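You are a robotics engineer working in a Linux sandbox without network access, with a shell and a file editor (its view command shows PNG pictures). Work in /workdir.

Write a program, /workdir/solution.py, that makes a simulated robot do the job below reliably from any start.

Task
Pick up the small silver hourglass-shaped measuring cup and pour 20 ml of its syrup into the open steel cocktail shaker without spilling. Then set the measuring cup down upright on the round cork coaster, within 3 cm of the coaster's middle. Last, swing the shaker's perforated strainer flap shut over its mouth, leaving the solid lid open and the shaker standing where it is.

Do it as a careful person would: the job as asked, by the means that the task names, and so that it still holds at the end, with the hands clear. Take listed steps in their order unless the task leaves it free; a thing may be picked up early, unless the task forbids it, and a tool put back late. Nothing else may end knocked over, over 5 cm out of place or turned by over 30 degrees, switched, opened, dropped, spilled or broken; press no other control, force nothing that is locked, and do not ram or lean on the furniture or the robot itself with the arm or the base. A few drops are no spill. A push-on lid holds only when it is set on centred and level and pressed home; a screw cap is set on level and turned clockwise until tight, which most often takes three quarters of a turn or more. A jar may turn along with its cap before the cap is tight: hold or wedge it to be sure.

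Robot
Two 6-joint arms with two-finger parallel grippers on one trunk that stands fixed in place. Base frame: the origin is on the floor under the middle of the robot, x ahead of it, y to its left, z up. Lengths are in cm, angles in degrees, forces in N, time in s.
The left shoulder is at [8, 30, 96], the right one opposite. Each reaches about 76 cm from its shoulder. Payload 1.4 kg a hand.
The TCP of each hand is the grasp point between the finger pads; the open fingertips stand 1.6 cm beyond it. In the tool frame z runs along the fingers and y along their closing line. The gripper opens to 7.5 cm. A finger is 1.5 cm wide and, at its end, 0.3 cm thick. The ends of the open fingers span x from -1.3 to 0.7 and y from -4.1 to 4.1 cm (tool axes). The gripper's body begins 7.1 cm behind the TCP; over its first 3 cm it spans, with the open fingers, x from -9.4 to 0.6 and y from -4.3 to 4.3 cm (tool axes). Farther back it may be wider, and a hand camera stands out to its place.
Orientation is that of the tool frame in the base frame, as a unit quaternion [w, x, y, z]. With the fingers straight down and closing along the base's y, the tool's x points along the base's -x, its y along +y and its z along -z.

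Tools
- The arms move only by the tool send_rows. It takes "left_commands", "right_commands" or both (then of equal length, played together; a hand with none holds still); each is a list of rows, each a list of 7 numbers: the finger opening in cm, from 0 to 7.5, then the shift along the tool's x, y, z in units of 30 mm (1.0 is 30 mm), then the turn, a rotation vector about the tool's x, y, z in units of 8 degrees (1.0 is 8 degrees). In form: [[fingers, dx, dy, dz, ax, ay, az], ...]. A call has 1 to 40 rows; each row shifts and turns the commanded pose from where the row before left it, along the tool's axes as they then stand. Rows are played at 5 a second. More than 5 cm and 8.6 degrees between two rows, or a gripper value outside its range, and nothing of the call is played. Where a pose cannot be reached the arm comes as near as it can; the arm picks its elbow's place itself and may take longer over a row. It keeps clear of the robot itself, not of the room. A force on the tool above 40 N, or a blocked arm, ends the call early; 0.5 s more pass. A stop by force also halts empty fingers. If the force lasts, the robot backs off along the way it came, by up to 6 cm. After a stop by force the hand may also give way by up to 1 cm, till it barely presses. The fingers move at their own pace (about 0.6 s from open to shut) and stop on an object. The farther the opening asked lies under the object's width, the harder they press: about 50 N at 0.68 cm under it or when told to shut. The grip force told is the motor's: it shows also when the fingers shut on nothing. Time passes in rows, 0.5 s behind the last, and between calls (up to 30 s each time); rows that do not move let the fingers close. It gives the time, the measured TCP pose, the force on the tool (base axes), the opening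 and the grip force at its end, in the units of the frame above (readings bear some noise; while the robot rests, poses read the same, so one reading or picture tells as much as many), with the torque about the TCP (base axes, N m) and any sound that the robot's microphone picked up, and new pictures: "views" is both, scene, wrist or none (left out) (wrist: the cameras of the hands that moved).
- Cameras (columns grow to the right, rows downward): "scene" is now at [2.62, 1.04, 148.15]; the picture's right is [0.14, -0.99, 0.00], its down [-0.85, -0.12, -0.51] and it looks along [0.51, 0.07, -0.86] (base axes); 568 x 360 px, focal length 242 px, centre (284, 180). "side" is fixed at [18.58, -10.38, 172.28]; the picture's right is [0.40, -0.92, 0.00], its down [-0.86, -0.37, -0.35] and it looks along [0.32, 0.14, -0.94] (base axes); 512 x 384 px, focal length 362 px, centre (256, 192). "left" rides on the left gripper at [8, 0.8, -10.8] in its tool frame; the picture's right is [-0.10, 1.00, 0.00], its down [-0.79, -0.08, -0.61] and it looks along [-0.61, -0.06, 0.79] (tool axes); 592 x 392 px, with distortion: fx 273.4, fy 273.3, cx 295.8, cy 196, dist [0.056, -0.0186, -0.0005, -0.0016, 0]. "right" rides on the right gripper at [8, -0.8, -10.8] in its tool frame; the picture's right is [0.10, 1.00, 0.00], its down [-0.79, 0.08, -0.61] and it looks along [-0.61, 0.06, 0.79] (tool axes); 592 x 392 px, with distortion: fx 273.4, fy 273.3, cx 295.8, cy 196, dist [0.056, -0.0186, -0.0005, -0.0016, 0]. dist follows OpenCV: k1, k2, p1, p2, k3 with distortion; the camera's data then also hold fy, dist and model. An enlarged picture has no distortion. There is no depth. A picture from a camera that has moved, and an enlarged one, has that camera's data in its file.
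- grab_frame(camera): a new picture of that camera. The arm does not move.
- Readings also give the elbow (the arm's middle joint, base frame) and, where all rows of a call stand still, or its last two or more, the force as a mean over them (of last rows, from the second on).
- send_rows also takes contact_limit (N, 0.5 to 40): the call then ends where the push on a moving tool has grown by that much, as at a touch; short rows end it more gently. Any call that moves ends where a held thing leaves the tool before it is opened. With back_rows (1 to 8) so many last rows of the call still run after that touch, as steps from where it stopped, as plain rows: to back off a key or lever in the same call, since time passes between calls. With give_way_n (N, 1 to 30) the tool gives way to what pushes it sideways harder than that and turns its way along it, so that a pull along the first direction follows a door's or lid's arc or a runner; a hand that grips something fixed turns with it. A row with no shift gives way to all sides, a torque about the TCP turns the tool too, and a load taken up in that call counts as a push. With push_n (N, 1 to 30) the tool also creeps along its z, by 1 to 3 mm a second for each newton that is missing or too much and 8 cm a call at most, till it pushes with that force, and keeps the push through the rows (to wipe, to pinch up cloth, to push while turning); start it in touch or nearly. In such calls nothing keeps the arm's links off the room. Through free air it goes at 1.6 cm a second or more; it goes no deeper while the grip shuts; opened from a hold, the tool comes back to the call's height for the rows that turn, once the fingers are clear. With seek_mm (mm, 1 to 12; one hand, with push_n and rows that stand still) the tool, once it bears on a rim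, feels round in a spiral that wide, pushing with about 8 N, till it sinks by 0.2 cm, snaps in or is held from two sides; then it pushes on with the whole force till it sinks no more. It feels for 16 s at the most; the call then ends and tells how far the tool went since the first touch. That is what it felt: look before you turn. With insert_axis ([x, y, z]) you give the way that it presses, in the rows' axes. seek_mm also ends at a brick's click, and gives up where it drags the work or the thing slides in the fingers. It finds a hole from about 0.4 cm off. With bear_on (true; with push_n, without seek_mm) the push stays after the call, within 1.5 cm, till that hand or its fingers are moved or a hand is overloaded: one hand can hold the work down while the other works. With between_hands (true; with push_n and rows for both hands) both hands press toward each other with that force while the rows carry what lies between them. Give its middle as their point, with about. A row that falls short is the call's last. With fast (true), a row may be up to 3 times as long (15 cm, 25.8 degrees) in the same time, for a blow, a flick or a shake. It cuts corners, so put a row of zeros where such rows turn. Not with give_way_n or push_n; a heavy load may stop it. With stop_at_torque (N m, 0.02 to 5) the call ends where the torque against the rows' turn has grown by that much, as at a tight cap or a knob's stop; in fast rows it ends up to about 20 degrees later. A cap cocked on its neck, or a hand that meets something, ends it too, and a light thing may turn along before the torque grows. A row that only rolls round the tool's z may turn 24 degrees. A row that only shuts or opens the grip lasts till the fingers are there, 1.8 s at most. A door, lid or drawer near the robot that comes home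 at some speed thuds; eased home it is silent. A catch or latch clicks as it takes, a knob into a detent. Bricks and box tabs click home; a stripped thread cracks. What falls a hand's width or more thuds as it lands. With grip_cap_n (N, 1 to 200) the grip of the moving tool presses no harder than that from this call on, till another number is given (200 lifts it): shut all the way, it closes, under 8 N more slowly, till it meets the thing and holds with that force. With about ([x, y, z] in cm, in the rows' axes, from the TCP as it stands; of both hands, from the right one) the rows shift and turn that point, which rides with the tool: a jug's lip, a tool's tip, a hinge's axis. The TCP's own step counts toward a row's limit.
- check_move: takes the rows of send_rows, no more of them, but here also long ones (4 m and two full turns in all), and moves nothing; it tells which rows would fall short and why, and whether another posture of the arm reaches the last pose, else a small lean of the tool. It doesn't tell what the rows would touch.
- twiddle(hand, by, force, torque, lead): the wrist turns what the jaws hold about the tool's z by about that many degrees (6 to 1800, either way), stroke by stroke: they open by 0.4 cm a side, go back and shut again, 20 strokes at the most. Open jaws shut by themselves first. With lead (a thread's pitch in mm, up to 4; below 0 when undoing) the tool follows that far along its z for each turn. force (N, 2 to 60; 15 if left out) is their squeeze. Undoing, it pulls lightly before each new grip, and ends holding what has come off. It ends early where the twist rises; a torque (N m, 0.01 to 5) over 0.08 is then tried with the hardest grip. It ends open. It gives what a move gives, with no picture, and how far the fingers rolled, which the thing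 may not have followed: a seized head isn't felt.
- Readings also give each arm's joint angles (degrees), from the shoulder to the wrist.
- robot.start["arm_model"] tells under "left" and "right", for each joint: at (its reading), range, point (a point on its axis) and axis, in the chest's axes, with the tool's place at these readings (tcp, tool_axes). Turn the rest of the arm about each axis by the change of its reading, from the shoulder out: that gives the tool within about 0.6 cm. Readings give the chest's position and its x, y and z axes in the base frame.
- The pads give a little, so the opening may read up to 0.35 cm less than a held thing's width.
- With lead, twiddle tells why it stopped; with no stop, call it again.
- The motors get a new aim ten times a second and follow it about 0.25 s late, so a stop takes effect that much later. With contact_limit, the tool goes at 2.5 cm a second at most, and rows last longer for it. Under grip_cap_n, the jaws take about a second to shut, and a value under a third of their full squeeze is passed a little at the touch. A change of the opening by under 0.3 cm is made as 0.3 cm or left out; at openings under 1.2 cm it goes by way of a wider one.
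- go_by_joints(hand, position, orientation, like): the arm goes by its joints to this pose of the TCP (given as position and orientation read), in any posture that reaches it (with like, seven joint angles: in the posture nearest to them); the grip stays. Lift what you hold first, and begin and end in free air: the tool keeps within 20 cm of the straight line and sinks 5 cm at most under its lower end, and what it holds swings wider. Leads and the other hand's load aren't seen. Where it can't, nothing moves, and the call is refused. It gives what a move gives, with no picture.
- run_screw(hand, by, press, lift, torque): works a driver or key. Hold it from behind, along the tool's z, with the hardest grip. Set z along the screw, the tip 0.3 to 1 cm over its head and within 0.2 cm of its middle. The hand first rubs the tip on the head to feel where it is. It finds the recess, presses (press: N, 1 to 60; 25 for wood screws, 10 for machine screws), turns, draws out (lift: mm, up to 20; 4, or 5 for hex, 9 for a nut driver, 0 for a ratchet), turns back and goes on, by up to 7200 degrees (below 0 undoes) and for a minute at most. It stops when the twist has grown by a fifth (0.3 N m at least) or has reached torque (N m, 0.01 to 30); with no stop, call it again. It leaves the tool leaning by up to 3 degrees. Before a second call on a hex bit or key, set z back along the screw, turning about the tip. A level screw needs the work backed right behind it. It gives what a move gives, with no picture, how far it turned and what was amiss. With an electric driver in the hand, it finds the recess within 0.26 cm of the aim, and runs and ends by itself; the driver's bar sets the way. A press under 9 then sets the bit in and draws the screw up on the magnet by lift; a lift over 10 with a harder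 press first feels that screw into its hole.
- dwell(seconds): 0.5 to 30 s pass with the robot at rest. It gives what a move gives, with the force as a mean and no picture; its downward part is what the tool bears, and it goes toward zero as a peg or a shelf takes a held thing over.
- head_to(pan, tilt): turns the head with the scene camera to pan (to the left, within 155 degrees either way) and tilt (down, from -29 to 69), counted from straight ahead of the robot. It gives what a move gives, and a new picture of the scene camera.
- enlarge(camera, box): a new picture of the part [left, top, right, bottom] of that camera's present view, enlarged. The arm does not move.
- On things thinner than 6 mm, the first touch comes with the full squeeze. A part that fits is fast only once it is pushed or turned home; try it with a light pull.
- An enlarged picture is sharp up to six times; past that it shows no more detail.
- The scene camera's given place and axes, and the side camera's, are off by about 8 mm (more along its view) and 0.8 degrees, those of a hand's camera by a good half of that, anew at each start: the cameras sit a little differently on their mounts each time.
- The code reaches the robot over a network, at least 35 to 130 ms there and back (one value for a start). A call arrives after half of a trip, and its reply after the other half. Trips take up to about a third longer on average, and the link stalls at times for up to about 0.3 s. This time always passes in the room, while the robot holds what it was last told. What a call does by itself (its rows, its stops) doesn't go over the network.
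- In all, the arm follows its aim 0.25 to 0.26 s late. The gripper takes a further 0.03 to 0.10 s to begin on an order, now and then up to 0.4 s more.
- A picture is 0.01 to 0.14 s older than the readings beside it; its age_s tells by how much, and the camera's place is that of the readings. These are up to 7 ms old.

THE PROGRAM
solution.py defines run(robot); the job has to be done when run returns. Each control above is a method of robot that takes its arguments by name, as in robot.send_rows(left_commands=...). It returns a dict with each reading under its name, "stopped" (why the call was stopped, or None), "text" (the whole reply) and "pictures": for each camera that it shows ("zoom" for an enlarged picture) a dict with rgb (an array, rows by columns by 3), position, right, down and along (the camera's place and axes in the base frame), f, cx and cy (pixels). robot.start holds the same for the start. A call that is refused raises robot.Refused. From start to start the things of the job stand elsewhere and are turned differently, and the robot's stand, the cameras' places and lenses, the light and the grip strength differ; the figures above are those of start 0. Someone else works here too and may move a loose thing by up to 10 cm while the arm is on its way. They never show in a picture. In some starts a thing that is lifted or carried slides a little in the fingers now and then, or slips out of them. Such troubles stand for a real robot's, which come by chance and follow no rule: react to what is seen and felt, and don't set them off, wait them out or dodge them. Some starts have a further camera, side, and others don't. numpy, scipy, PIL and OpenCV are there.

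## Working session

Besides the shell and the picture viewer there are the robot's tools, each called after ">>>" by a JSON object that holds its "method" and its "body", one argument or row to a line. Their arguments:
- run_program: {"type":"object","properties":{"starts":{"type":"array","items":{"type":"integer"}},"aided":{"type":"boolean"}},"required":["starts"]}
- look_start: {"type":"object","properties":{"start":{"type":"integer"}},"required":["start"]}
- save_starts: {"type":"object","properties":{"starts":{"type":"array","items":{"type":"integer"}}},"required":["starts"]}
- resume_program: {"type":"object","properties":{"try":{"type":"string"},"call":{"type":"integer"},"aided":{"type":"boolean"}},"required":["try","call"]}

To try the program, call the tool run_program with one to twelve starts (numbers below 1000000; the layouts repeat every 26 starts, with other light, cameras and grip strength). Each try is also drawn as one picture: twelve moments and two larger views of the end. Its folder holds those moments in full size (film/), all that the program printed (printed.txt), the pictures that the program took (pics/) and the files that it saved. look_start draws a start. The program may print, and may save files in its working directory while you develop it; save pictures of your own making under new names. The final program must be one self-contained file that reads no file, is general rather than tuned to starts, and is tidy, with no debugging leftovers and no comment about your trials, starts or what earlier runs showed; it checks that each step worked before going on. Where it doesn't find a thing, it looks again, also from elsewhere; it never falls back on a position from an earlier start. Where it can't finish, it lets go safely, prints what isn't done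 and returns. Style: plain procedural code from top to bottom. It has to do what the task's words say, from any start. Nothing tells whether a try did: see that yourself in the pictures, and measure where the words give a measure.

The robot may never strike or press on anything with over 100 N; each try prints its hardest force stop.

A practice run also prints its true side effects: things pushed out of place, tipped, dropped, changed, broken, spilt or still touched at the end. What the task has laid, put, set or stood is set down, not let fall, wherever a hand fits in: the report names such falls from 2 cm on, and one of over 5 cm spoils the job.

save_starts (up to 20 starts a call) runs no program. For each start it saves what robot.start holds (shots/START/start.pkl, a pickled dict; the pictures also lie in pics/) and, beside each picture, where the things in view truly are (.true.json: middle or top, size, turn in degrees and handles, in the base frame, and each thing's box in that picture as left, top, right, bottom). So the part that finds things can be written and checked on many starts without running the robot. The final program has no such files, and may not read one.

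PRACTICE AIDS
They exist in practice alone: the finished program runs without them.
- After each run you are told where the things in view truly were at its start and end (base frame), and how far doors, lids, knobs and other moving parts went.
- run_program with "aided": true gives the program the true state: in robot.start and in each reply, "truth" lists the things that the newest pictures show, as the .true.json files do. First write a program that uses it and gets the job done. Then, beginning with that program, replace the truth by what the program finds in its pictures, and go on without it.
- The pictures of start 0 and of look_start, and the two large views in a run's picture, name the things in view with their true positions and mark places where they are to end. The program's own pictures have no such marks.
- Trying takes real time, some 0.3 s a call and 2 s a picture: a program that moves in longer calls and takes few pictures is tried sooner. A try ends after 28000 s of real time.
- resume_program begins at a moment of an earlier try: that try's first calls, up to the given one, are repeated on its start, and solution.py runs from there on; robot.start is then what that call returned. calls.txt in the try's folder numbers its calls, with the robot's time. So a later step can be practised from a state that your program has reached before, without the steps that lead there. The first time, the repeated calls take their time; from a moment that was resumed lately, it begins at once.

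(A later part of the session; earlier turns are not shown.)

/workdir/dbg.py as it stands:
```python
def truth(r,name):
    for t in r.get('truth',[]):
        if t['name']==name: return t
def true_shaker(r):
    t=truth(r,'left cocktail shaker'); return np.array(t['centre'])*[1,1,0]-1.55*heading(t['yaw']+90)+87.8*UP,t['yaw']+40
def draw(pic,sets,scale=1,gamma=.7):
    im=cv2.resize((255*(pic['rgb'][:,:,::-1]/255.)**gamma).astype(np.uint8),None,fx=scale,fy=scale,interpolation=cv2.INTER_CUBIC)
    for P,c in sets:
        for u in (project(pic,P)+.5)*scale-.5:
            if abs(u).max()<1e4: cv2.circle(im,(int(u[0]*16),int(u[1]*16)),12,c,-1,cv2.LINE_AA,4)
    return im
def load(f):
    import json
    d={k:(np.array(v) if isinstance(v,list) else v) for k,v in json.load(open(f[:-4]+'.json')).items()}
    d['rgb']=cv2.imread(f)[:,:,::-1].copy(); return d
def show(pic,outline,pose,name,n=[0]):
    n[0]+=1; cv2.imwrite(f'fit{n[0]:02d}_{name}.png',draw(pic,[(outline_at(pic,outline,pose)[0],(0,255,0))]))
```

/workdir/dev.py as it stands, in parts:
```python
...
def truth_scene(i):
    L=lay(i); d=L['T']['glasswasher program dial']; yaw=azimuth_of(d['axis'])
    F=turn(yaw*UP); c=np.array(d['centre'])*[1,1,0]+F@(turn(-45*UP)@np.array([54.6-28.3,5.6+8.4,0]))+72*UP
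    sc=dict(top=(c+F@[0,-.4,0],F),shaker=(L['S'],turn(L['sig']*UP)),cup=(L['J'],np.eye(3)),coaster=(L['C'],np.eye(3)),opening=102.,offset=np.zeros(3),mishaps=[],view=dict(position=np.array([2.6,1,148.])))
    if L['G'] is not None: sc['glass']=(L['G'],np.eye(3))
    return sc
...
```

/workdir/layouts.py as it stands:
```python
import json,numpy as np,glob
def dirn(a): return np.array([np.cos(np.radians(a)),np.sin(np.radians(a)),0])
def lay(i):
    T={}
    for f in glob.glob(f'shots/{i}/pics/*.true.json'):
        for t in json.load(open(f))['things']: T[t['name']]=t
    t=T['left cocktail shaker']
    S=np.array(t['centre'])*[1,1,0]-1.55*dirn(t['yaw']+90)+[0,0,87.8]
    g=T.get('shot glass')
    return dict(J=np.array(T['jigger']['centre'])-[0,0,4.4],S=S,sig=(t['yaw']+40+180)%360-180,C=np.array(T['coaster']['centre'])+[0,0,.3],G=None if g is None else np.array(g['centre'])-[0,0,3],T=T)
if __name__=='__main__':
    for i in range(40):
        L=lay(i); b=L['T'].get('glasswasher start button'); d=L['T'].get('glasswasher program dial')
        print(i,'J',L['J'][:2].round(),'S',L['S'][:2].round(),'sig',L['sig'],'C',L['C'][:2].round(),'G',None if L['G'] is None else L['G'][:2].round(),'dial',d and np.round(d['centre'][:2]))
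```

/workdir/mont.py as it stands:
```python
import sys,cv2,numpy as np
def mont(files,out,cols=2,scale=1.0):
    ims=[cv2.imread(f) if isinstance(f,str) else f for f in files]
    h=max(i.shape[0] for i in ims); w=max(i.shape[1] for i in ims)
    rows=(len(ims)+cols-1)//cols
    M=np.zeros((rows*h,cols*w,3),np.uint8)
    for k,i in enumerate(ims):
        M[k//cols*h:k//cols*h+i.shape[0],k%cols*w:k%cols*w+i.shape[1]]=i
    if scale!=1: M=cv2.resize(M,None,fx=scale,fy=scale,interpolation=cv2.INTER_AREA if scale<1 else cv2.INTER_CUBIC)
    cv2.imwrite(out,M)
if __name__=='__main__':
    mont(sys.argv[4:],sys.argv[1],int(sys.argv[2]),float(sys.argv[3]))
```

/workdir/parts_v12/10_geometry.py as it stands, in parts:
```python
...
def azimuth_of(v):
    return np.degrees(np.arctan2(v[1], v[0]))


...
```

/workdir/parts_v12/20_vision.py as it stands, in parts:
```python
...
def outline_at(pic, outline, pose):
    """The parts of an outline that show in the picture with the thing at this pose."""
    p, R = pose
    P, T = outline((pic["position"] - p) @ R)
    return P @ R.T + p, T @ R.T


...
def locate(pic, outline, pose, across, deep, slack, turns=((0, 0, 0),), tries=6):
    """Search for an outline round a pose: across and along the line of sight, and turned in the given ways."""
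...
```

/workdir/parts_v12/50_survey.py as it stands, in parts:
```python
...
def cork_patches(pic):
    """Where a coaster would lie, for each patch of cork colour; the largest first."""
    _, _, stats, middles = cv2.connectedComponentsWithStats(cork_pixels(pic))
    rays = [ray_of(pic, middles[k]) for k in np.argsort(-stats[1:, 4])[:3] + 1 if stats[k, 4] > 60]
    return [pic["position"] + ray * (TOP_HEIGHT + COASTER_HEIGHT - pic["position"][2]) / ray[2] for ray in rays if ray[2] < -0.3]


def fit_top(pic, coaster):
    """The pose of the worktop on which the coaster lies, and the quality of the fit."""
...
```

View /workdir/runs/059_start954923/film.png

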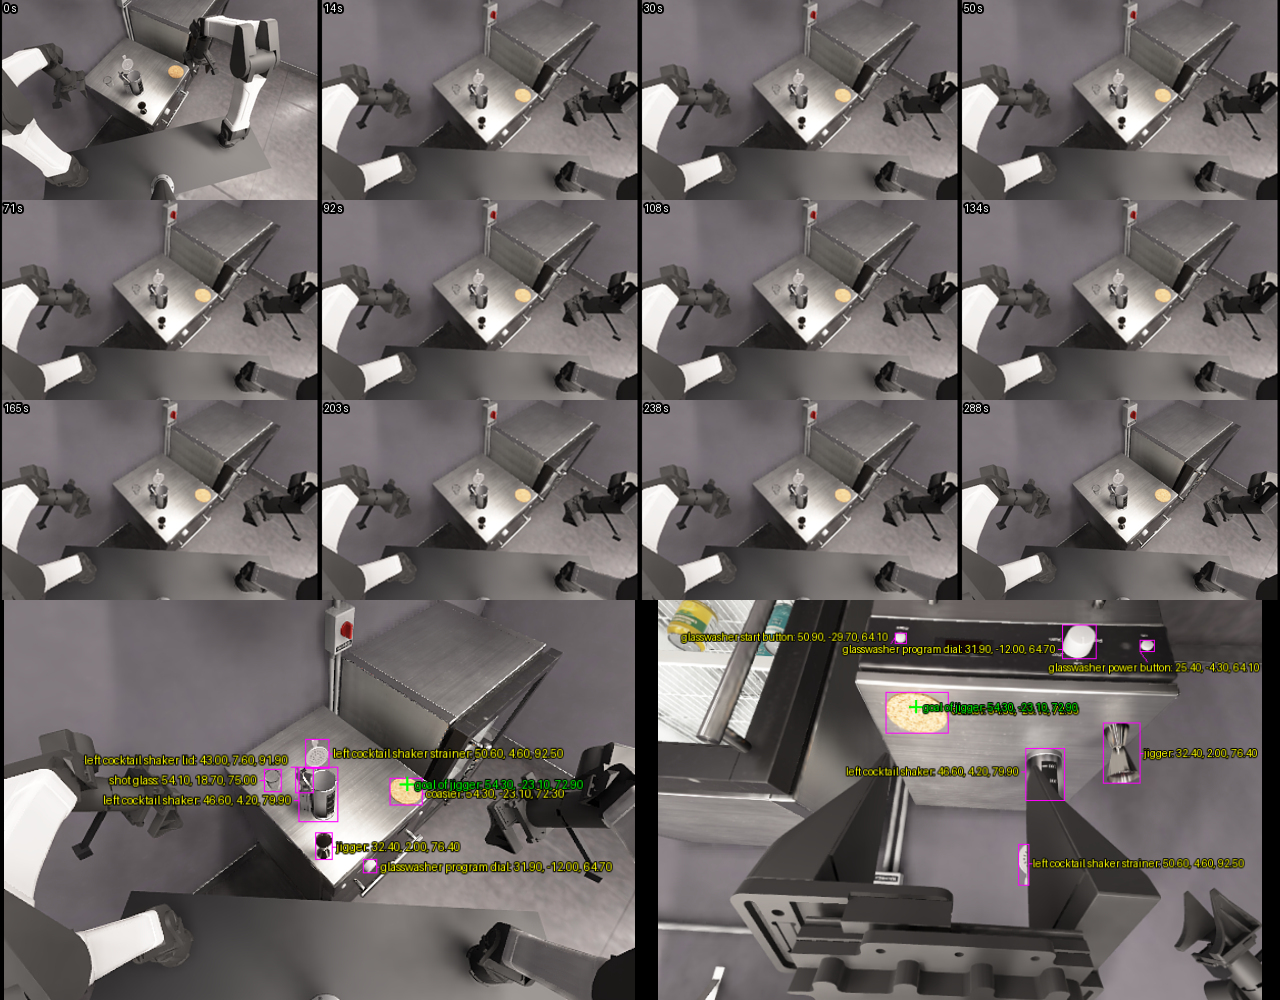

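```bash
cd /workdir; cat parts/50_survey.py; head -40 runs/059_start954923/calls.txt | cut -c1-160; ls runs/059_start954923/pics | head -30; cat replay.py
```

```text
# ---------------------------------------------------------------- looking


def standing(scene):
    return [name for name in THINGS if name in scene]


def ball(centre, radius):
    return centre + radius * unit(grid([-1.0, 0, 1], [-1.0, 0, 1], [-1.0, 1]))


def round_about(name, place, more=0.0):
    middle, radius = THINGS[name][1:3]
    return ball(place + middle * UP, radius + more)


def enlarged(robot, camera, view, points):
    """An enlarged picture of the part of a camera's view that holds the points."""
    size, u = size_of(view), project(view, points)
    low, high = np.clip(u.min(0), 0, size), np.clip(u.max(0), 0, size)
    half = size / 2 * np.clip(((high - low) / size).max(), 1 / 6, 1)
    middle = np.clip((low + high) / 2, half, size - half)
    box = [int(round(v)) for v in (*(middle - half), *(middle + half))]
    return dict(robot.enlarge(camera=camera, box=box)["pictures"]["zoom"])


def turn_head(robot, direction):
    tilt = np.clip(angle_between(direction, UP) - 90, -25, 68)
    return dict(robot.head_to(pan=float(azimuth_of(direction)), tilt=float(tilt))["pictures"]["scene"])


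def head_picture(robot, scene, points):
    """An enlarged picture of the head's camera, with its offset from the hands' readings allowed for."""
    pic = enlarged(robot, "scene", scene["view"], points - scene["offset"])
    return moved_camera(pic, (scene["offset"], np.eye(3)))


def hand_picture(robot, arm, points):
    """An enlarged picture of a hand's camera, with its seat allowed for."""
    seated = compose(arm["pose"], arm["seat"])
    pic = enlarged(robot, arm["hand"], moved_camera(arm["view"], seated), points)
    return moved_camera(pic, compose(seated, inverse(arm["read"])))


def masked(pic, pose, parts):
    """A picture with the pixels marked that these parts of a hand and its load cover."""
    mask = np.zeros(pic["rgb"].shape[:2], np.uint8)
    for points in parts:
        pixels = np.clip(project(pic, placed(pose, points)), -9e3, 9e3)
        cv2.fillConvexPoly(mask, cv2.convexHull(np.int32(pixels)), 1)
    return dict(pic, mask=cv2.dilate(mask, np.ones((7, 7), np.uint8)))


def in_the_way(arm):
    """The parts of a hand and its load that show in its camera; the gripper's body comes first."""
    load = [] if arm["cup"] is None else [cup_points(arm["cup"], heights) for heights in (CUP_Z[:2], CUP_Z[2:])]
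    return [body_points()[:42], *np.split(finger_points(arm["width"]), 2), *load]


def cork_pixels(pic):
    rgb = cv2.GaussianBlur(pic["rgb"].astype(np.float32), (0, 0), 1.2) + 20
    yellow = (np.minimum(rgb[..., 0], rgb[..., 1]) - rgb[..., 2]) / rgb.sum(2)
    return np.uint8(yellow - np.median(yellow) > 0.052)


def fit_cork(pic, place):
    """The coaster's middle near a place, from its colour in a close view, and how well the colour matches its shape."""
    steps, pixels, fits = span(12, 0.15), cork_pixels(pic), []
    plane = grid(steps, steps, [0.0]).reshape(len(steps), len(steps), 3)
    disc = np.float32(np.linalg.norm(plane, axis=2) < COASTER_RADIUS)
    for rise in span(0.9, 0.1):
        points = place + plane + rise * UP
        shown = in_view(pic, points)
        cork = shown & (sample(pixels, project(pic, points)) > 0)
        both, expected = (cv2.filter2D(np.float32(a), -1, disc, borderType=cv2.BORDER_CONSTANT) for a in (cork, shown))
        match = both / (expected + cork.sum() - both + 60) - 0.01 * rise ** 2
        fits.append((points.reshape(-1, 3)[match.argmax()], match.max()))
    return best_fit(fits)


def cork_patches(pic):
    """Where a coaster would lie, for each patch of cork colour; the largest first."""
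    _, _, stats, middles = cv2.connectedComponentsWithStats(cork_pixels(pic))
    rays = [ray_of(pic, middles[k]) for k in np.argsort(-stats[1:, 4])[:3] + 1 if stats[k, 4] > 60]
    return [pic["position"] + ray * (TOP_HEIGHT + COASTER_HEIGHT - pic["position"][2]) / ray[2] for ray in rays if ray[2] < -0.3]


def fit_top(pic, coaster):
    """The pose of the worktop on which the coaster lies, and the quality of the fit."""
    level, guesses = coaster - COASTER_HEIGHT * UP, []
    places = grid(span(TOP_HALF[0] - 2, 1.5), span(TOP_HALF[1] - 2, 1.5), [0.0])
    for yaw in azimuth_of(coaster) + span(100, 4):
        R = turn(yaw * UP)
        P, T = outline_at(pic, top_outline, (level, R))
        scores = edge_scores(pic, P[::2], T[::2], places @ R.T, 3.5)
        guesses.append((scores.max(), (level + R @ places[scores.argmax()], R)))
    guesses.sort(key=lambda guess: -guess[0])
    return best_fit(locate(pic, top_outline, pose, 3, 2, [0.01, 0.01, 3]) for _, pose in guesses[:4])


def find_top(robot):
    """Look round for the coaster and the worktop under it, and begin the scene with that."""
    pan, tilt = robot.start["head pan, tilt"]
    for by_pan, by_tilt in (0, 0), (30, 0), (-30, 0), (0, -20), (60, -10), (-60, -10):
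        view = turn_head(robot, tool_axes(pan + by_pan, tilt + by_tilt)[:, 2])
        for place in cork_patches(view):
            top, quality = fit_top(view, place)
            if quality > 0.5:
                view = turn_head(robot, top[0] * [0.8, 0.8, 1] - view["position"])
                top, _ = locate(enlarged(robot, "scene", view, over_top(top)), top_outline, top, 2, 3, [0.01, 0.01, 3])
                offset = (TOP_HEIGHT - top[0][2]) * UP
                return {"view": view, "offset": offset, "top": shifted(top, offset), "opening": FLAP_OPEN, "mishaps": []}
    raise Trouble("the worktop with the coaster is nowhere to be seen")


def over_top(top):
    return placed(top, grid([-TOP_HALF[0], TOP_HALF[0]], [-TOP_HALF[1], TOP_HALF[1]], [0, 24]))


def likely_places(pic, scene, name):
    """Where on the worktop a thing may stand, the likeliest first. A known one has not gone far."""
    outline, top = tin_outline if name == "shaker" else outline_of(scene, name), scene["top"]
    shifts = grid(span(4.6, 0.45), span(4.6, 0.45), [0.0]) @ top[1].T
    tiles = placed(top, grid(np.arange(-22.5, 23, 9), np.arange(-18, 19, 9), [THINGS[name][0]]))
    scores = np.hstack([edge_scores(pic, *outline_at(pic, outline, (tile, np.eye(3))), shifts, 1.5) for tile in tiles])
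    places = (tiles[:, None] + shifts).reshape(-1, 3)
    if name in scene:
        scores[np.linalg.norm(places - scene[name][0], axis=1) > 15] = -np.inf
    return places[best_few(scores, places, 3, 2 if name in scene else 4)]


def fit_thing(pic, scene, name, place):
    """The pose of an upright thing near a place on the worktop, and the quality of the fit."""
    outline = outline_of(scene, name)
    if name == "shaker":
        shifts, guesses = grid(span(1.8, 0.2), span(1.8, 0.2), [0.0]), []
        for R in (turn(azimuth * UP) for azimuth in range(0, 360, 12)):
            scores = edge_scores(pic, *outline_at(pic, outline, (place, R)), shifts, 2.0)
            guesses.append((scores.max(), (place + shifts[scores.argmax()], R)))
        guesses.sort(key=lambda guess: -guess[0])
        pose, quality = best_fit(refine(pic, outline, pose, [0.01, 0.01, 8]) for _, pose in guesses[:3])
    else:
        pose, quality = locate(pic, outline, (place, np.eye(3)), 1.5, 2.5, [0.01] * 3)
    height = place[2]
    if name == "cup" and "coaster" in scene and np.linalg.norm(place - scene["coaster"][0]) < COASTER_RADIUS:
        height += COASTER_HEIGHT
    ray = outline_at(pic, outline, pose)[0].mean(0) - pic["position"]
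    return shifted(pose, ray * (height - pose[0][2]) / ray[2]), quality


def survey(take, scene, names):
    """Search the worktop for things, in pictures got by take(points). Those that don't show keep their last place.

    Gives for each thing that shows how far it is from there. A new place takes a clearer fit than the old one.
    """
    def moved(name, pose):
        return np.linalg.norm(pose[0] - scene[name][0]) if name in scene else 0.0

    wide, found = take(over_top(scene["top"])), {}
    for name in names:
        best = None, THINGS[name][3]
        for place in likely_places(wide, scene, name):
            pose, quality = fit_thing(take(round_about(name, place)), scene, name, place)
            LOG("survey", name, pose[0], quality)
            if LOOK_ALIKE.get(name) not in scene or np.linalg.norm(pose[0] - scene[LOOK_ALIKE[name]][0]) > 4:
                best = best_fit([best, (pose, quality - 0.07 * (moved(name, pose) > MOVED))])
            if best[1] > THINGS[name][3] + 0.08:
                break
        if best[0] is not None:
            found[name], scene[name] = moved(name, best[0]), best[0]
    return found


def look_over(robot, scene, names, arm=None):
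    """Survey the worktop with the head's camera, blind to the edges of a hand that is over it."""
    def take(points):
        pic = head_picture(robot, scene, points)
        return pic if arm is None else dict(pic, gradient=gradient(masked(pic, arm["pose"], in_the_way(arm))))

    return survey(take, scene, names)


def calibrate(robot, arm, scene):
    """Find the errors of a parked arm's joint readings, from how the scene lies in its camera."""
    hand, tool = arm["hand"], arm["pose"]
    pic = masked(hand_picture(robot, arm, over_top(scene["top"])), tool, in_the_way(arm))
    P, T = joined([outline_at(pic, outline_of(scene, name), scene[name]) for name in ("top", *standing(scene))])
    picks = np.unique(project(pic, P) // 6 @ [1, 1e5], return_index=True)[1]
    picks = picks[(P[picks] - pic["position"]) @ pic["along"] > 5]
    P, T = P[picks], T[picks]
    twists = grid(*[span(13, 1.5)] * 3)
    R = Rotation.from_rotvec(twists, degrees=True).as_matrix()
    p = tool[0] - R @ tool[0]
    scores = agreement(pic, P, T, p[:, None] + P @ R.transpose(0, 2, 1), 3.5)
    pose, quality = best_fit(refine(pic, lambda eye: (P, T), (p[k], R[k]), [3] * 3, (12, 9, 6, 4, 3, 2, 2))
                             for k in best_few(scores, twists, 3.5, 8))
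    LOG("calibrate2", hand, turn_between(pose[1], np.eye(3)), placed(inverse(pose), tool[0]) - tool[0], quality, pic, lambda eye: (P, T), pose)
    if quality > 0.3:
        aim, side = reading_for(arm, arm["aim"]), SIDE[hand]
        twist = turn_between(pose[1], np.eye(3)) * [side, 1, side]
        arm["joint_errors"] += twist @ ERROR_PATTERN * [side, 1, 1, 1, side, side]
        arm["aim"], arm["pose"] = true_pose(arm, aim), true_pose(arm, arm["read"])
    scene[hand + " wrist error"] = arm["joint_errors"][3]


def shift_scene(scene, by):
    scene.update({key: shifted(scene[key], by) for key in ("top", *standing(scene))}, offset=scene["offset"] + by)


def sight(robot, arm, scene, name, reach):
    """Fit a thing in the hand's camera and bring the scene into line with it. False if it doesn't show there.

    The cup's sides count for little in the search: from close by, the reflections along them look like more sides.
    """
    last, outline, fits = scene[name], outline_of(scene, name), []
    pic = masked(hand_picture(robot, arm, round_about(name, last[0], reach - 1.5)), arm["pose"], in_the_way(arm))
    LOG("prior", last, reach, scene["opening"], arm["pose"], arm["read"])
    sought = partial(cup_outline, side_step=0.7) if name == "cup" else outline
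    slack = [4, 4, 3 if name == "shaker" else 0.01]
    for within in (1.5, reach) if reach > 2 else (reach,):
        leans = grid(*[span(within, 4)] * 2) @ [pic["right"], pic["along"]]
        pose, quality = locate(pic, sought, last, within, within, slack, leans, 6 + len(leans))
        quality = (quality + refine(pic, outline, pose, [0.01] * 3, (2,))[1]) / 2
        fits.append((pose, quality - 0.1 * np.linalg.norm(pose[0] - last[0]) / reach))
    pose, quality = best_fit(fits)
    by = pose[0] - last[0]
    LOG("sight", name, by, quality, pic, outline, pose)
    if quality < CLOSE_QUALITY[name] or np.linalg.norm(by) > 1.3 * reach:
        return False
    shift_scene(scene, by)
    scene[name] = pose
    return True


def should_show(arm, scene, name):
    view = masked(moved_camera(arm["view"], compose(arm["pose"], arm["seat"])), arm["pose"], in_the_way(arm))
    return in_view(view, outline_at(view, outline_of(scene, name), scene[name])[0]).mean() > 0.3


def fit_held_cup(pic, tool, way, last):
    """The cup's pose in the fingers, and the quality of the fit. It may have slid and swung, and now and then leans sideways."""
    def outline(eye):
        P, T = cup_outline(eye)
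        free = (np.abs(P[:, 1]) < way[2] / 2) | (P[:, 2] < CUP_Z[1])
        return P[free], T[free]

    def rating(fit):
        pose, quality = fit
        moved = np.linalg.norm(placed(pose, pivot) - placed(last, pivot)) + angle_between(pose[1][:, 2], last[1][:, 2]) / 10
        return quality * len(outline_at(pic, outline, pose)[0]) ** 0.5 * (1 - 0.15 * np.tanh(moved))

    def guess(swing, lean, shifts):
        pose = turned_about(turned_about(wanted, pivot, swing * across), (8.5 if way == RIM else 6.0) * UP, lean * away)
        scores = edge_scores(pic, *outline_at(pic, outline, pose), shifts, 1.5)
        return shifted(pose, shifts[scores.argmax()]), scores.max()

    wanted, last = compose(tool, inverse(wanted_grip(way))), compose(tool, last)
    pivot, swings = (8.5 * UP, span(16, 2)) if way == RIM else (2 * UP, np.arange(-6, 27, 1.5))
    across = tool[1][:, 1]
    upward = unit(np.cross(placed(wanted, CUP_Z[1] * UP) - pic["position"], across))
    away, fits = np.cross(across, upward), [refine(pic, outline, last, [1.5] * 3, (3, 2, 2, 2))]
    near = grid(np.arange(-1.4, 0.45, 0.06), np.arange(-0.4, 0.7, 0.2), span(0.15, 0.075))
    far = grid(np.arange(-4.0, 0.45, 0.09), np.arange(-0.7, 1.5, 0.7), span(0.2, 0.1))
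    for shifts, leans in (near, [0]), (far, span(10, 2)):
        if shifts is near or max(fits, key=rating)[1] < 0.56:
            guesses = [best_fit(guess(swing, lean, shifts @ [upward, away, across]) for lean in leans)[0] for swing in swings]
            fits += [refine(pic, outline, pose, [1.5] * 3, (3, 2, 2, 2)) for pose in guesses]
    return max(fits, key=rating)


def check_grip(robot, arm):
    """Make sure that the cup is between the fingers, and find how it sits there."""
    if arm["width"] < LOST_WIDTH:
        raise Trouble("the cup has slipped out")
    middle = placed(arm["pose"], placed(arm["cup"], 3.8 * UP))
    pic = masked(hand_picture(robot, arm, ball(middle, 6.5)), arm["pose"], in_the_way(arm)[:1])
    LOG("prior", compose(arm["pose"], arm["cup"]), arm["pose"], arm["width"])
    fit, quality = fit_held_cup(pic, arm["pose"], arm["way"], arm["cup"])
    LOG("grip", compose(inverse(arm["pose"]), fit), quality, pic, cup_outline, fit)
    stirred, arm["held_width"] = abs(arm["width"] - arm["held_width"]) > 0.08, arm["width"]
    if quality > CLOSE_QUALITY["cup"]:
        arm["cup"] = compose(inverse(arm["pose"]), fit)
    elif stirred:
        raise Trouble("the cup has shifted in the fingers and doesn't show")


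1 3.5 s send_rows
2 6.5 s send_rows
3 7.6 s head_to
4 9.3 s head_to
5 9.4 s enlarge
6 9.5 s enlarge
7 9.7 s enlarge
8 10.2 s enlarge
9 10.8 s enlarge
10 11.3 s enlarge
11 11.9 s enlarge
12 12.0 s enlarge
13 12.2 s enlarge
14 12.3 s enlarge
15 12.7 s enlarge
16 12.9 s enlarge
17 13.1 s enlarge
18 13.2 s enlarge
19 13.3 s enlarge
20 13.5 s enlarge
21 13.8 s enlarge
22 14.1 s enlarge
23 14.3 s enlarge
24 14.8 s enlarge
25 15.4 s enlarge
26 16.0 s enlarge
27 16.6 s enlarge
28 16.7 s enlarge
29 16.9 s enlarge
30 17.0 s enlarge
31 17.4 s enlarge
32 17.7 s enlarge
33 17.8 s enlarge
34 17.9 s enlarge
35 18.1 s enlarge
36 18.2 s enlarge
37 18.4 s enlarge
38 18.9 s enlarge
39 19.4 s enlarge
40 19.9 s enlarge
000_left.json
000_left.png
000_right.json
000_right.png
000_scene.json
000_scene.png
000_side.json
000_side.png
004_scene.json
004_scene.png
005_scene.json
005_scene.png
006_zoom.json
006_zoom.png
007_zoom.json
007_zoom.png
008_zoom.json
008_zoom.png
009_zoom.json
009_zoom.png
010_zoom.json
010_zoom.png
011_zoom.json
011_zoom.png
012_zoom.json
012_zoom.png
013_zoom.json
013_zoom.png
014_zoom.json
014_zoom.png
"""python3 replay.py RUNDIR START [last pic]: feed a try's recorded pictures to the current parts"""
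import glob,json,pickle,sys,os
PARTS=os.environ.get('PARTS','parts')
exec(''.join(open(f).read() for f in sorted(glob.glob(PARTS+'/*.py'))))
exec(open('dbg.py').read())
np.set_printoptions(precision=2,suppress=True,linewidth=170)
run_dir,start=sys.argv[1:3]; last=int(sys.argv[3]) if len(sys.argv)>3 else 999
queue=[f for f in sorted(glob.glob(run_dir+'/pics/*.json')) if '/000_' not in f and 'true' not in f]
cur=[0]; KEEP=[]
def nxt():
    f=queue.pop(0); cur[0]=int(f.split('/')[-1][:3])
    if cur[0]>last: pickle.dump(KEEP,open('/tmp/keep.pkl','wb')); sys.exit()
    j={k:(np.array(v) if isinstance(v,list) else v) for k,v in json.load(open(f)).items()}
    j['rgb']=cv2.imread(glob.glob(f[:-5]+'.*g')[0])[...,::-1].copy(); return j
def LOG(kind,*a):
    if kind in('rows','prior','survey','level','stream','route'): return
    a=list(a)
    if len(a)>=3 and isinstance(a[-3],dict):
        pic,outline,pose=a[-3:]; a=a[:-3]+['lean',np.degrees(pose[1][:2,2]),pose[0]]
        cv2.imwrite(f'v/r{cur[0]:03d}.jpg',draw(pic,[(outline_at(pic,outline,pose)[0],(0,255,0))]))
    f=lambda x: f'{x:.2f}' if isinstance(x,(float,np.floating)) else (f'{x[0]}' if isinstance(x,tuple) else str(x))
    print(cur[0],kind,*map(f,a),flush=True)
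class R:
    Refused=KeyError
    start=pickle.load(open(f'shots/{start}/start.pkl','rb'))
    def __init__(s): s.p={h:read_pose(s.start,h) for h in SIDE}; s.w={h:7.5 for h in SIDE}
    def head_to(s,**k): return {'pictures':{'scene':nxt()}}
    def enlarge(s,**k): return {'pictures':{'zoom':nxt()}}
    def send_rows(s,**k):
        h=[h for h in SIDE if h+'_commands' in k][0]
        s.p[h]=reading_for(ARMS[h],GOAL[0]); s.w[h]=max(k[h+'_commands'][-1][0],3.5)
        x,y,z,w=Rotation.from_matrix(s.p[h][1]).as_quat()
        return {h+'_position':s.p[h][0],h+'_orientation':[w,x,y,z],h+'_gripper_width':s.w[h],h+'_joint angles':[0]*7,h+'_contact_force':[0]*3,'text':'','stopped':None}
ARMS={};GOAL=[0]
_play=play
def play(robot,arm,poses,**o):
    ARMS[arm['hand']]=arm
    for i in range(0,len(poses),40): GOAL[0]=poses[i:i+40][-1]; _play(robot,arm,poses[i:i+40],**o)
def hand_picture(robot,arm,points):
    pic=nxt(); v=arm['view']; A=lambda c: np.array([c['right'],c['down'],c['along']]).T
    Rr=Rotation.from_matrix(A(pic)@A(v).T).as_matrix(); arm['read']=pic['position']-Rr@v['position'],Rr
    was=arm['pose']; arm['pose']=true_pose(arm,arm['read'])
    if np.linalg.norm(was[0]-arm['pose'][0])>0.6: print('   recorded pose differs by',arm['pose'][0]-was[0])
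    return moved_camera(pic,compose(compose(arm['pose'],arm['seat']),inverse(arm['read'])))
_sight=sight
def sight(robot,arm,scene,name,reach):
    if name=='shaker':
        f=queue[0]; pic=masked(hand_picture(robot,arm,None),arm['pose'],in_the_way(arm)); queue.insert(0,f)
        KEEP.append((cur[0],pic,dict(scene),dict(arm),reach))
    ok=_sight(robot,arm,scene,name,reach); print('   ->',ok); return ok
run(R())
```

```bash
cd /workdir && cat parts/20_vision.py; cat dev.py
```

```text
# ---------------------------------------------------------------- fitting outlines to pictures


def project(pic, X):
    d = np.asarray(X) - pic["position"]
    depth = np.maximum(d @ pic["along"], 1e-3)
    x, y = d @ pic["right"] / depth, d @ pic["down"] / depth
    if "dist" in pic:
        r2 = np.minimum(x * x + y * y, 2.5)
        k = 1 + pic["dist"][0] * r2 + pic["dist"][1] * r2 * r2
        x, y = x * k, y * k
    return np.stack([pic["cx"] + pic["f"] * x, pic["cy"] + pic["f"] * y], -1)


def ray_of(pic, pixel):
    """Lines of sight through pixels of a picture without distortion."""
    xy = (np.asarray(pixel, float) - [pic["cx"], pic["cy"]]) / pic["f"]
    return unit(pic["along"] + xy @ np.array([pic["right"], pic["down"]]))


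def size_of(pic):
    return np.array(pic["rgb"].shape[1::-1])


def in_view(pic, X, border=3):
    u = project(pic, X)
    inside = (u >= border).all(-1) & (u < size_of(pic) - border).all(-1)
    return inside & (sample(pic["mask"], u) == 0) if "mask" in pic else inside


def moved_camera(pic, pose):
    out = dict(pic, position=pose[0] + pose[1] @ pic["position"])
    out.update({k: pose[1] @ pic[k] for k in ("right", "down", "along")})
    return out


def sample(image, u):
    return map_coordinates(image, [u[..., 1], u[..., 0]], order=1, mode="nearest")


def gradient(pic):
    """Brightness gradient in units of the picture's own grain."""
    if "gradient" not in pic:
        g = cv2.GaussianBlur(np.sqrt(pic["rgb"].astype(np.float32).mean(2) + 6), (0, 0), 0.9)
        gx, gy = cv2.Sobel(g, cv2.CV_32F, 1, 0) / 8, cv2.Sobel(g, cv2.CV_32F, 0, 1) / 8
        grain = max(np.median(np.hypot(gx, gy)), 0.02)
        pic["gradient"] = [a * (1 - pic.get("mask", 0)) / grain for a in (gx, gy)]
    return pic["gradient"]


def edge_field(pic, spread):
    """Direction of the edges round each pixel, as a vector at twice their angle."""
    if ("field", spread) not in pic:
        gx, gy = gradient(pic)
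        power = gx * gx + gy * gy + 25
        c, s = (cv2.GaussianBlur(a / power, (0, 0), spread) for a in (gx * gx - gy * gy, 2 * gx * gy))
        field = np.stack([c, s], -1) / (np.hypot(c, s) + 0.6 / spread ** 0.5)[..., None]
        pic["field", spread] = np.pad(field, ((1, 1), (1, 1), (0, 0)))
    return pic["field", spread]


def edge_normals(pic, P, T):
    t = unit(project(pic, P + 0.01 * T) - project(pic, P) + 1e-12)
    return np.stack([-t[:, 1], t[:, 0]], -1)


def agreement(pic, P, T, versions, spread):
    """How well the outline, points P with tangents T, lies on edges in each of some slightly moved versions."""
    n = edge_normals(pic, P, T)
    wanted = np.stack([n[:, 0] ** 2 - n[:, 1] ** 2, 2 * n[:, 0] * n[:, 1]], -1).astype(np.float32)
    u = np.clip(np.rint(project(pic, versions)) + 1, 0, size_of(pic) + 1).astype(int)
    return np.einsum("hpk,pk->h", edge_field(pic, spread)[u[..., 1], u[..., 0]], wanted) / len(P)


def edge_scores(pic, P, T, shifts, spread):
    """How well an outline lies on edges after each of the shifts."""
    parts = np.array_split(shifts, len(shifts) // 2000 + 1)
    return np.concatenate([agreement(pic, P + shifts.mean(0), T, P + part[:, None], spread) for part in parts])


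def best_few(scores, places, apart, count):
    scores, picks = scores.copy(), []
    while len(picks) < count and np.isfinite(scores.max()):
        picks.append(scores.argmax())
        scores[np.linalg.norm(places - places[picks[-1]], axis=1) < apart] = -np.inf
    return picks


def outline_at(pic, outline, pose):
    """The parts of an outline that show in the picture with the thing at this pose."""
    p, R = pose
    P, T = outline((pic["position"] - p) @ R)
    return P @ R.T + p, T @ R.T


def pixel_shares(pic, P):
    """Weights that let points which crowd in the picture count as one."""
    _, cell, count = np.unique(project(pic, P) // 4 @ [1, 1e5], return_inverse=True, return_counts=True)
    return 1 / count[cell]


def refine(pic, outline, pose, slack, reaches=(6, 4, 3, 2, 2)):
    """Pull an outline onto the edges near it. Slack is how far it may turn about x, y and z.

    Gives the pose and the share of the outline that lies on edges.
    """
    gx, gy = gradient(pic)
    stiffness = 1 / np.maximum(np.r_[1.0, 1.0, 1.0, slack], 1e-3) ** 2
    total, quality = np.zeros(6), 0.0
    for reach in reaches:
        P, T = outline_at(pic, outline, pose)
        seen, share = in_view(pic, P), pixel_shares(pic, P)
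        if seen.sum() < 25:
            return pose, 0.0
        P, T = P[seen], T[seen]
        u, n, middle = project(pic, P), edge_normals(pic, P, T), P.mean(0)
        steps = span(reach, 0.25)
        sx, sy = (sample(g, u[:, None] + n[:, None] * steps[:, None]) for g in (gx, gy))
        edge = np.maximum(np.abs(sx * n[:, :1] + sy * n[:, 1:]) - np.abs(sx * n[:, 1:] - sy * n[:, :1]), 0)
        peak = np.pad(edge[:, 1:-1] * ((edge[:, 1:-1] >= edge[:, :-2]) & (edge[:, 1:-1] > edge[:, 2:])), ((0, 0), (1, 1)))
        pick = (peak / (peak + 4) * np.exp(-0.85 * (steps / reach) ** 2)).argmax(1)
        offset, strength = steps[pick], peak[np.arange(len(P)), pick] ** 2
        weight = strength / (strength + 9)
        motions = list(np.eye(3)) + [np.radians(np.cross(a, P - middle)) for a in np.eye(3)]
        J = np.stack([((project(pic, P + 1e-3 * m) - u) * n).sum(1) * 1e3 for m in motions], 1)
        x = np.zeros(6)
        for _ in range(5):
            w = 0.15 * weight / (1 + ((offset - J @ x) / (0.35 * reach)) ** 2) ** 2
            x = np.linalg.solve(J.T @ (J * w[:, None]) + np.diag(stiffness), J.T @ (w * offset) - stiffness * total)
        total += x
        pose = middle + x[:3] + turn(x[3:]) @ (pose[0] - middle), turn(x[3:]) @ pose[1]
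        quality = share[seen] @ (weight * (np.abs(offset - J @ x) < 1.2)) / max(share[seen].sum(), 0.45 * share.sum())
    return pose, quality


def best_fit(fits):
    return max(fits, key=lambda fit: fit[1])


def locate(pic, outline, pose, across, deep, slack, turns=((0, 0, 0),), tries=6):
    """Search for an outline round a pose: across and along the line of sight, and turned in the given ways."""
    guesses, scores = [], []
    middle = outline_at(pic, outline, pose)[0].mean(0)
    distance = np.linalg.norm(middle - pic["position"])
    pixel, ray = distance / pic["f"], (middle - pic["position"]) / distance
    side = unit(np.cross(pic["down"], ray))
    for w in turns:
        turned = middle + turn(w) @ (pose[0] - middle), turn(w) @ pose[1]
        P, T = outline_at(pic, outline, turned)
        zoom_per_cm = P.std(0).max() * 1.7 / distance
        G = grid(span(across, 3 * pixel), span(across, 3 * pixel), span(deep, 3.5 * pixel / zoom_per_cm))
        shifts = G @ np.array([side, np.cross(ray, side), ray])
        score = edge_scores(pic, P[::2], T[::2], shifts, 2.5)
        for i in best_few(score, G * [1, 1, zoom_per_cm], 7 * pixel, tries):
            guesses.append(shifted(turned, shifts[i]))
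            scores.append(score[i])
    pose, quality = best_fit(refine(pic, outline, guesses[i], slack) for i in np.argsort(scores)[::-1][:tries])
    return best_fit([(pose, quality), refine(pic, outline, pose, slack, (5, 3, 2, 2))])


# ---------------------------------------------------------------- outlines of the things


def ring(centre, radius, step, a=FORWARD, b=LEFT, start=0, end=360):
    count = max(4, int(np.radians(end - start) * radius / step))
    t = np.radians(start + (end - start) * (np.arange(count)[:, None] + 0.5) / count)
    return centre + radius * (np.cos(t) * a + np.sin(t) * b), np.cos(t) * b - np.sin(t) * a


def line(a, b, step):
    a, b = np.array(a, float), np.array(b, float)
    count = max(2, int(np.linalg.norm(b - a) / step))
    return a + (np.arange(count)[:, None] + 0.5) / count * (b - a), np.tile(unit(b - a), (count, 1))


def polygon(corners, step):
    return [line(corners[i - 1], corners[i], step) for i in range(len(corners))]


def cone_sides(z0, r0, z1, r1, eye, step):
    cosine = (r0 + (r1 - r0) / (z1 - z0) * (eye[2] - z0)) / max(np.hypot(eye[0], eye[1]), 1e-6)
    if abs(cosine) >= 1:
        return []
    sides = [heading(azimuth_of(eye) + s * np.degrees(np.arccos(cosine))) for s in (-1, 1)]
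    return [line(r0 * d + z0 * UP, r1 * d + z1 * UP, step) for d in sides]


def joined(parts):
    return tuple(np.vstack(x) for x in zip(*parts))


def unhidden(parts, eye, solid, depth):
    P, T = joined(parts)
    clear = ~solid(P[:, None] + unit(eye - P)[:, None] * np.arange(0.15, depth, 0.2)[:, None]).any(1)
    return P[clear], T[clear]


def cup_outline(eye, side_step=0.2):
    """The cup's frame has its origin in the middle of the foot."""
    parts = [ring(z * UP, r, step) for z, r, step in zip(CUP_Z, CUP_R, (0.1, 0.2, 0.2, 0.1))]
    parts += cone_sides(CUP_Z[0], CUP_R[0], CUP_Z[1], CUP_R[1], eye, side_step)
    parts += cone_sides(CUP_Z[2], CUP_R[2], CUP_Z[3], CUP_R[3], eye, side_step)
    return unhidden(parts, eye, inside_cup, 9)


def inside_cup(Q):
    return np.hypot(Q[..., 0], Q[..., 1]) < np.interp(Q[..., 2], CUP_Z, CUP_R, left=-1, right=-1) - 0.01


def flap_frame(azimuth, opening):
    """Hinge point, direction to the tab, outer normal and hinge axis of a flap, from the shaker's mouth."""
    out, a = heading(azimuth), np.radians(opening)
    return HINGE_RADIUS * out, np.sin(a) * UP - np.cos(a) * out, np.cos(a) * UP + np.sin(a) * out, heading(azimuth + 90)


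def flap_parts(azimuth, opening):
    """The outlines of a flap's disc and of its tab."""
    radius, lift, tab_lift, tab_half, tab_start = LID_SHAPE if azimuth else STRAINER_SHAPE
    hinge, up, normal, axis = flap_frame(azimuth, opening)
    corners = (tab_start, -1), (tab_start, 1), (9.4, 1), (9.4, -1)
    tab = polygon([hinge + tab_lift * normal + u * up + s * tab_half * axis for u, s in corners], 0.3)
    return [ring(hinge + HINGE_RADIUS * up + lift * normal, radius, 0.3, up, axis), joined(tab)]


def inside_shaker(Q, opening):
    z, radial, lateral = Q[..., 2], Q @ heading(HANDLE_AZIMUTH), np.abs(Q @ heading(HANDLE_AZIMUTH + 90))
    inside = (Q[..., 0] ** 2 + Q[..., 1] ** 2 < 3.3 ** 2) & (z < -0.3)
    for far, half, _, high in HANDLE_BLOCKS:
        inside |= (radial > 3.5) & (radial < far - 0.03) & (lateral < half - 0.03) & (z < high - 0.03)
    for azimuth, angle, (radius, lift, *_) in (0, opening, STRAINER_SHAPE), (LID_AZIMUTH, FLAP_OPEN, LID_SHAPE):
        hinge, up, normal, _ = flap_frame(azimuth, angle)
        d = Q - (hinge + HINGE_RADIUS * up + lift * normal)
        inside |= (np.abs(d @ normal) < 0.11) & (np.einsum("...k,...k->...", d, d) < (radius - 0.3) ** 2)
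    return inside


def shaker_outline(eye, opening=FLAP_OPEN):
    """The shaker's frame has its origin in the middle of the mouth and x toward the strainer's hinge."""
    parts = [ring(0.05 * UP, 3.36, 0.3), ring(-15.1 * UP, 3.3, 0.35), ring(-SHAKER_HEIGHT * UP, 3.3, 0.8)]
    parts += cone_sides(-15, 3.35, -0.3, 3.35, eye, 0.4) + flap_parts(0, opening) + flap_parts(LID_AZIMUTH, FLAP_OPEN)
    parts += [line(3.35 * heading(a) - 13.45 * UP, 3.35 * heading(a) - 2.35 * UP, 0.4) for a in (175.3, 226.6)]
    parts += [ring(z * UP, 3.35, 0.4, start=175.3, end=226.6) for z in (-13.45, -2.35)]
    out, side = heading(HANDLE_AZIMUTH), heading(HANDLE_AZIMUTH + 90)
    for far, half, low, high in HANDLE_BLOCKS:
        corners = np.array([r * out + s * half * side for r, s in ((3.45, -1), (far, -1), (far, 1), (3.45, 1))])
        parts += polygon(corners + high * UP, 0.5) + [line(c + low * UP, c + high * UP, 0.5) for c in corners]
    return unhidden(parts, eye, lambda Q: inside_shaker(Q, opening), 16)


def tin_outline(eye):
    """What shows of the shaker whichever way it is turned."""
    return joined([ring(0.05 * UP, 3.36, 0.4), ring(-SHAKER_HEIGHT * UP, 3.3, 0.4, start=azimuth_of(eye) - 90, end=azimuth_of(eye) + 90)]
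                  + cone_sides(-15, 3.35, -0.3, 3.35, eye, 0.6))


def coaster_outline(eye):
    return ring(0 * UP, COASTER_RADIUS, 0.25)


def glass_outline(eye):
    return joined([ring(6 * UP, 2.45, 0.25), ring(0 * UP, 1.75, 0.6)] + cone_sides(0, 1.75, 6, 2.45, eye, 0.5))


def top_outline(eye):
    """The worktop and the cabinet beside it. The frame is in the top's middle, with x toward the wall."""
    x, y = TOP_HALF
    parts = polygon([(x, y, 0), (-x, y, 0), (-x, -y, 0), (x, -y, 0)], 1.0)
    return joined(parts + [line((-18, -32.6, 14), (26, -32.6, 14), 1.5)])


def finger_outline(hand):
    """The edges of the open fingers that the hand's camera sees, in the tool frame."""
    P, T = joined([line(e[:3], e[3:], 0.15) for e in FINGER_EDGES])
    mirror = [1, SIDE[hand], 1]
    return lambda eye: (P * mirror, T * mirror)


def outline_of(scene, name):
    return {"cup": cup_outline, "coaster": coaster_outline, "glass": glass_outline, "top": top_outline,
            "shaker": lambda eye: shaker_outline(eye, scene["opening"])}[name]


# ---------------------------------------------------------------- reading the syrup's level and the strainer's angle


def peak_of(values, places, allowed):
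    """The place and the height of the highest allowed peak."""
    k = np.where(allowed, values, -np.inf).argmax()
    weights = np.maximum(values - values[k] / 2, 0) * (np.abs(np.arange(len(values)) - k) < 7)
    return weights @ places / max(weights.sum(), 1e-9), values[k]


def syrup_level(pic, cup, highest):
    """The height at which the cup's far inner wall first turns dark, and the strength of that edge. Reflections lie below.

    The bright rim above it shows by how much the cup's fit is off.
    """
    eye = placed(inverse(cup), pic["position"])
    z = np.arange(CUP_HEIGHT + 0.4, 3.6, -0.02)
    around = np.array([heading(azimuth_of(-eye) + a) for a in span(50, 2)])
    wall = (np.polyval(np.polyfit(CUP_Z[2:], CUP_R[2:], 1), z) - 0.06)[:, None, None] * around + z[:, None, None] * UP
    shade = sample(np.log(pic["rgb"].mean(2) + 10), project(pic, placed(cup, wall)))
    darkening, z = np.median(shade[:-8] - shade[8:], 1), z[4:-4]
    first = z[np.argmax((darkening > 0.17) & (z < highest - 0.08))]
    level, strength = peak_of(darkening, z, (z < highest - 0.08) & (z > first - 0.28))
    rim = peak_of(darkening, z, z > CUP_HEIGHT - 0.3)[0]
    return level - 0.65 * (rim - CUP_HEIGHT + 0.1), strength


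def strainer_angle(pic, shaker):
    """The angle at which the strainer's disc and tab lie best on edges, and how well they do."""
    eye, angles, scores = placed(inverse(shaker), pic["position"]), np.arange(-2, 107, 1.0), []
    shifts = grid(span(0.1, 0.1), span(0.1, 0.1), [0.0])
    for angle in angles:
        score = 0
        for part in flap_parts(0, angle):
            P, T = unhidden([part], eye, lambda Q: inside_shaker(Q, angle), 16)
            if len(P):
                share = len(P) / max(len(P), 0.6 * len(part[0]))
                score = score + share * edge_scores(pic, placed(shaker, P), T @ shaker[1].T, shifts, 1.2) / 2
        scores.append(np.max(score))
    return max(angles[np.argmax(scores)], 0), max(scores)


import glob,json,time,pickle,sys
exec(''.join(open(f).read() for f in sorted(glob.glob('parts/*.py'))))
exec(open('dbg.py').read())
def LOG(*a): pass
from layouts import lay
from mont import mont
def truth_scene(i):
    L=lay(i); d=L['T']['glasswasher program dial']; yaw=azimuth_of(d['axis'])
    F=turn(yaw*UP); c=np.array(d['centre'])*[1,1,0]+F@(turn(-45*UP)@np.array([54.6-28.3,5.6+8.4,0]))+72*UP
    sc=dict(top=(c+F@[0,-.4,0],F),shaker=(L['S'],turn(L['sig']*UP)),cup=(L['J'],np.eye(3)),coaster=(L['C'],np.eye(3)),opening=102.,offset=np.zeros(3),mishaps=[],view=dict(position=np.array([2.6,1,148.])))
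    if L['G'] is not None: sc['glass']=(L['G'],np.eye(3))
    return sc
np.set_printoptions(precision=2,suppress=True,linewidth=170)
```

>>> {"method": "save_starts", "body": {
  "starts": [954923]
}}

```text
shots/954923: start.pkl, pics/000_scene.true.json, pics/000_right.true.json, pics/000_left.true.json, pics/000_side.true.json
```

```bash
cd /workdir && export OMP_NUM_THREADS=1 && sed "s/if kind in('rows','prior','survey',/if kind in('rows','prior',/" replay.py > replay2.py && ls shots/954923 && python3 replay2.py runs/059_start954923 954923 60 2>&1 | head -90
```

```text
pics
start.pkl
8 survey shaker [42.41  2.19 87.8 ] 0.38
9 survey shaker [ 41.06 -17.93  87.8 ] 0.27
10 survey shaker [ 55.09 -32.79  87.8 ] 0.27
11 survey shaker [27.87  3.7  87.8 ] 0.22
12 survey coaster [ 50.48 -22.1   72.6 ] 0.48
13 survey coaster [61.13  3.54 72.6 ] 0.33
14 survey coaster [34.34  4.08 72.6 ] 0.24
15 survey coaster [ 50.94 -25.2   72.6 ] 0.33
16 survey cup [29.89  1.12 72.  ] 0.72
17 survey glass [50.05 17.15 72.  ] 0.41
18 survey glass [22.92 -2.2  72.  ] 0.28
19 survey glass [29.92  1.14 72.  ] 0.30
20 survey glass [49.75  7.46 72.  ] 0.21
21 calibrate2 left [-0.42 -0.51 -1.06] [-1.39 -0.87  0.84] 0.52 lean [ 0.51 -0.42] [ 1.16  1.05 -0.84]
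22 calibrate2 right [-1.56  4.15  1.38] [-0.62 -0.59 -0.93] 0.48 lean [-4.16 -1.51] [8.43 3.81 0.1 ]
24 survey shaker [42.41  2.19 87.8 ] 0.39
26 survey shaker [ 40.98 -17.88  87.8 ] 0.29
27 survey shaker [ 55.01 -32.74  87.8 ] 0.28
28 survey shaker [27.86  3.68 87.8 ] 0.21
29 survey coaster [ 50.49 -22.1   72.6 ] 0.48
30 survey coaster [61.12  3.54 72.6 ] 0.33
31 survey coaster [34.34  4.07 72.6 ] 0.22
32 survey coaster [ 50.95 -25.2   72.6 ] 0.34
33 survey cup [29.89  1.12 72.  ] 0.74
34 survey glass [50.05 17.16 72.  ] 0.40
35 survey glass [22.92 -2.21 72.  ] 0.24
36 survey glass [29.92  1.11 72.  ] 0.26
37 survey glass [49.22  7.12 72.  ] 0.23
39 survey shaker [42.41  2.19 87.8 ] 0.38
40 survey shaker [ 40.71 -17.87  87.8 ] 0.27
41 survey shaker [ 55.07 -32.76  87.8 ] 0.26
43 survey shaker [43.66  8.58 87.8 ] 0.18
44 survey coaster [ 50.5 -22.1  72.6] 0.48
45 survey coaster [61.12  3.54 72.6 ] 0.33
46 survey coaster [34.34  4.08 72.6 ] 0.23
47 survey coaster [ 51.21 -24.98  72.6 ] 0.33
48 survey glass [50.05 17.14 72.  ] 0.46
49 survey glass [22.93 -2.2  72.  ] 0.29
50 survey glass [29.92  1.13 72.  ] 0.29
51 survey glass [50.36  7.79 72.  ] 0.21
53 survey shaker [ 69.5  -13.72  87.8 ] 0.14
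54 survey shaker [83.33  2.43 87.8 ] 0.24
55 survey shaker [ 71.71 -11.41  87.8 ] 0.11
56 survey shaker [76.39 -7.74 87.8 ] 0.12
57 survey coaster [65.36 -5.99 72.6 ] 0.15
58 survey coaster [ 43.45 -12.54  72.6 ] 0.21
59 survey coaster [28.06  3.59 72.6 ] 0.00
60 survey coaster [ 51.77 -19.94  72.6 ] 0.44
```

```bash
cd /workdir && export OMP_NUM_THREADS=1 && cat > t120.py <<'E'
from dev import *
def load(f):
    j={k:(np.array(v) if isinstance(v,list) else v) for k,v in json.load(open(f+'.json')).items()}
    j['rgb']=cv2.imread(f+'.png')[...,::-1].copy(); return j
if __name__=='__main__':
    d='runs/059_start954923/pics/'
    v=load(d+'004_scene'); z=load(d+'006_zoom')
    print({k:x for k,x in v.items() if k!='rgb'}); print({k:x for k,x in z.items() if k!='rgb'})
    T=truth_scene(21); print('true top',T['top'][0],azimuth_of(T['top'][1][:,0]))
    for place in cork_patches(v):
        top,q=fit_top(v,place); print(place,top[0],azimuth_of(top[1][:,0]),q)
        t2,q2=locate(z,top_outline,top,2,3,[.01,.01,3]); print(t2[0],azimuth_of(t2[1][:,0]),q2)
        break
    s=load(d+'008_zoom'); c=load(d+'012_zoom')
    a=draw(z,[(outline_at(z,top_outline,t2)[0],(0,255,0)),(outline_at(z,top_outline,T['top'])[0],(0,0,255))])
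    print(a.shape,s['rgb'].shape)
    ims=[a,cv2.imread(d+'008_zoom.png'),cv2.imread(d+'012_zoom.png'),cv2.imread(d+'016_zoom.png')]
    ims=[cv2.resize(i,(710,450)) for i in ims]
    cv2.imwrite('v/a.png',np.vstack([np.hstack(ims[:2]),np.hstack(ims[2:])]))
E
python3 t120.py
```

```text
{'position': array([  1.72,  -1.38, 147.28]), 'right': array([-0.21, -0.98,  0.  ]), 'down': array([-0.89,  0.19, -0.41]), 'along': array([ 0.4 , -0.09, -0.91]), 'f': 262.5, 'cx': 284.0, 'cy': 180.0, 'age_s': 0.086}
{'position': array([  2.69,   0.46, 148.02]), 'right': array([ 0.06, -1.  ,  0.  ]), 'down': array([-0.86, -0.05, -0.51]), 'along': array([ 0.51,  0.03, -0.86]), 'f': 409.2, 'cx': 265.3, 'cy': 236.9, 'age_s': 0.104}
true top [58.48  1.72 72.  ] 45.0
[ 51.47 -22.17  72.6 ] [56.39  1.81 73.53] 45.428410376965154 0.5702442430995341
[56.3   1.03 73.97] 45.85406006459137 0.4654014109529119
(360, 568, 3) (360, 568, 3)
```

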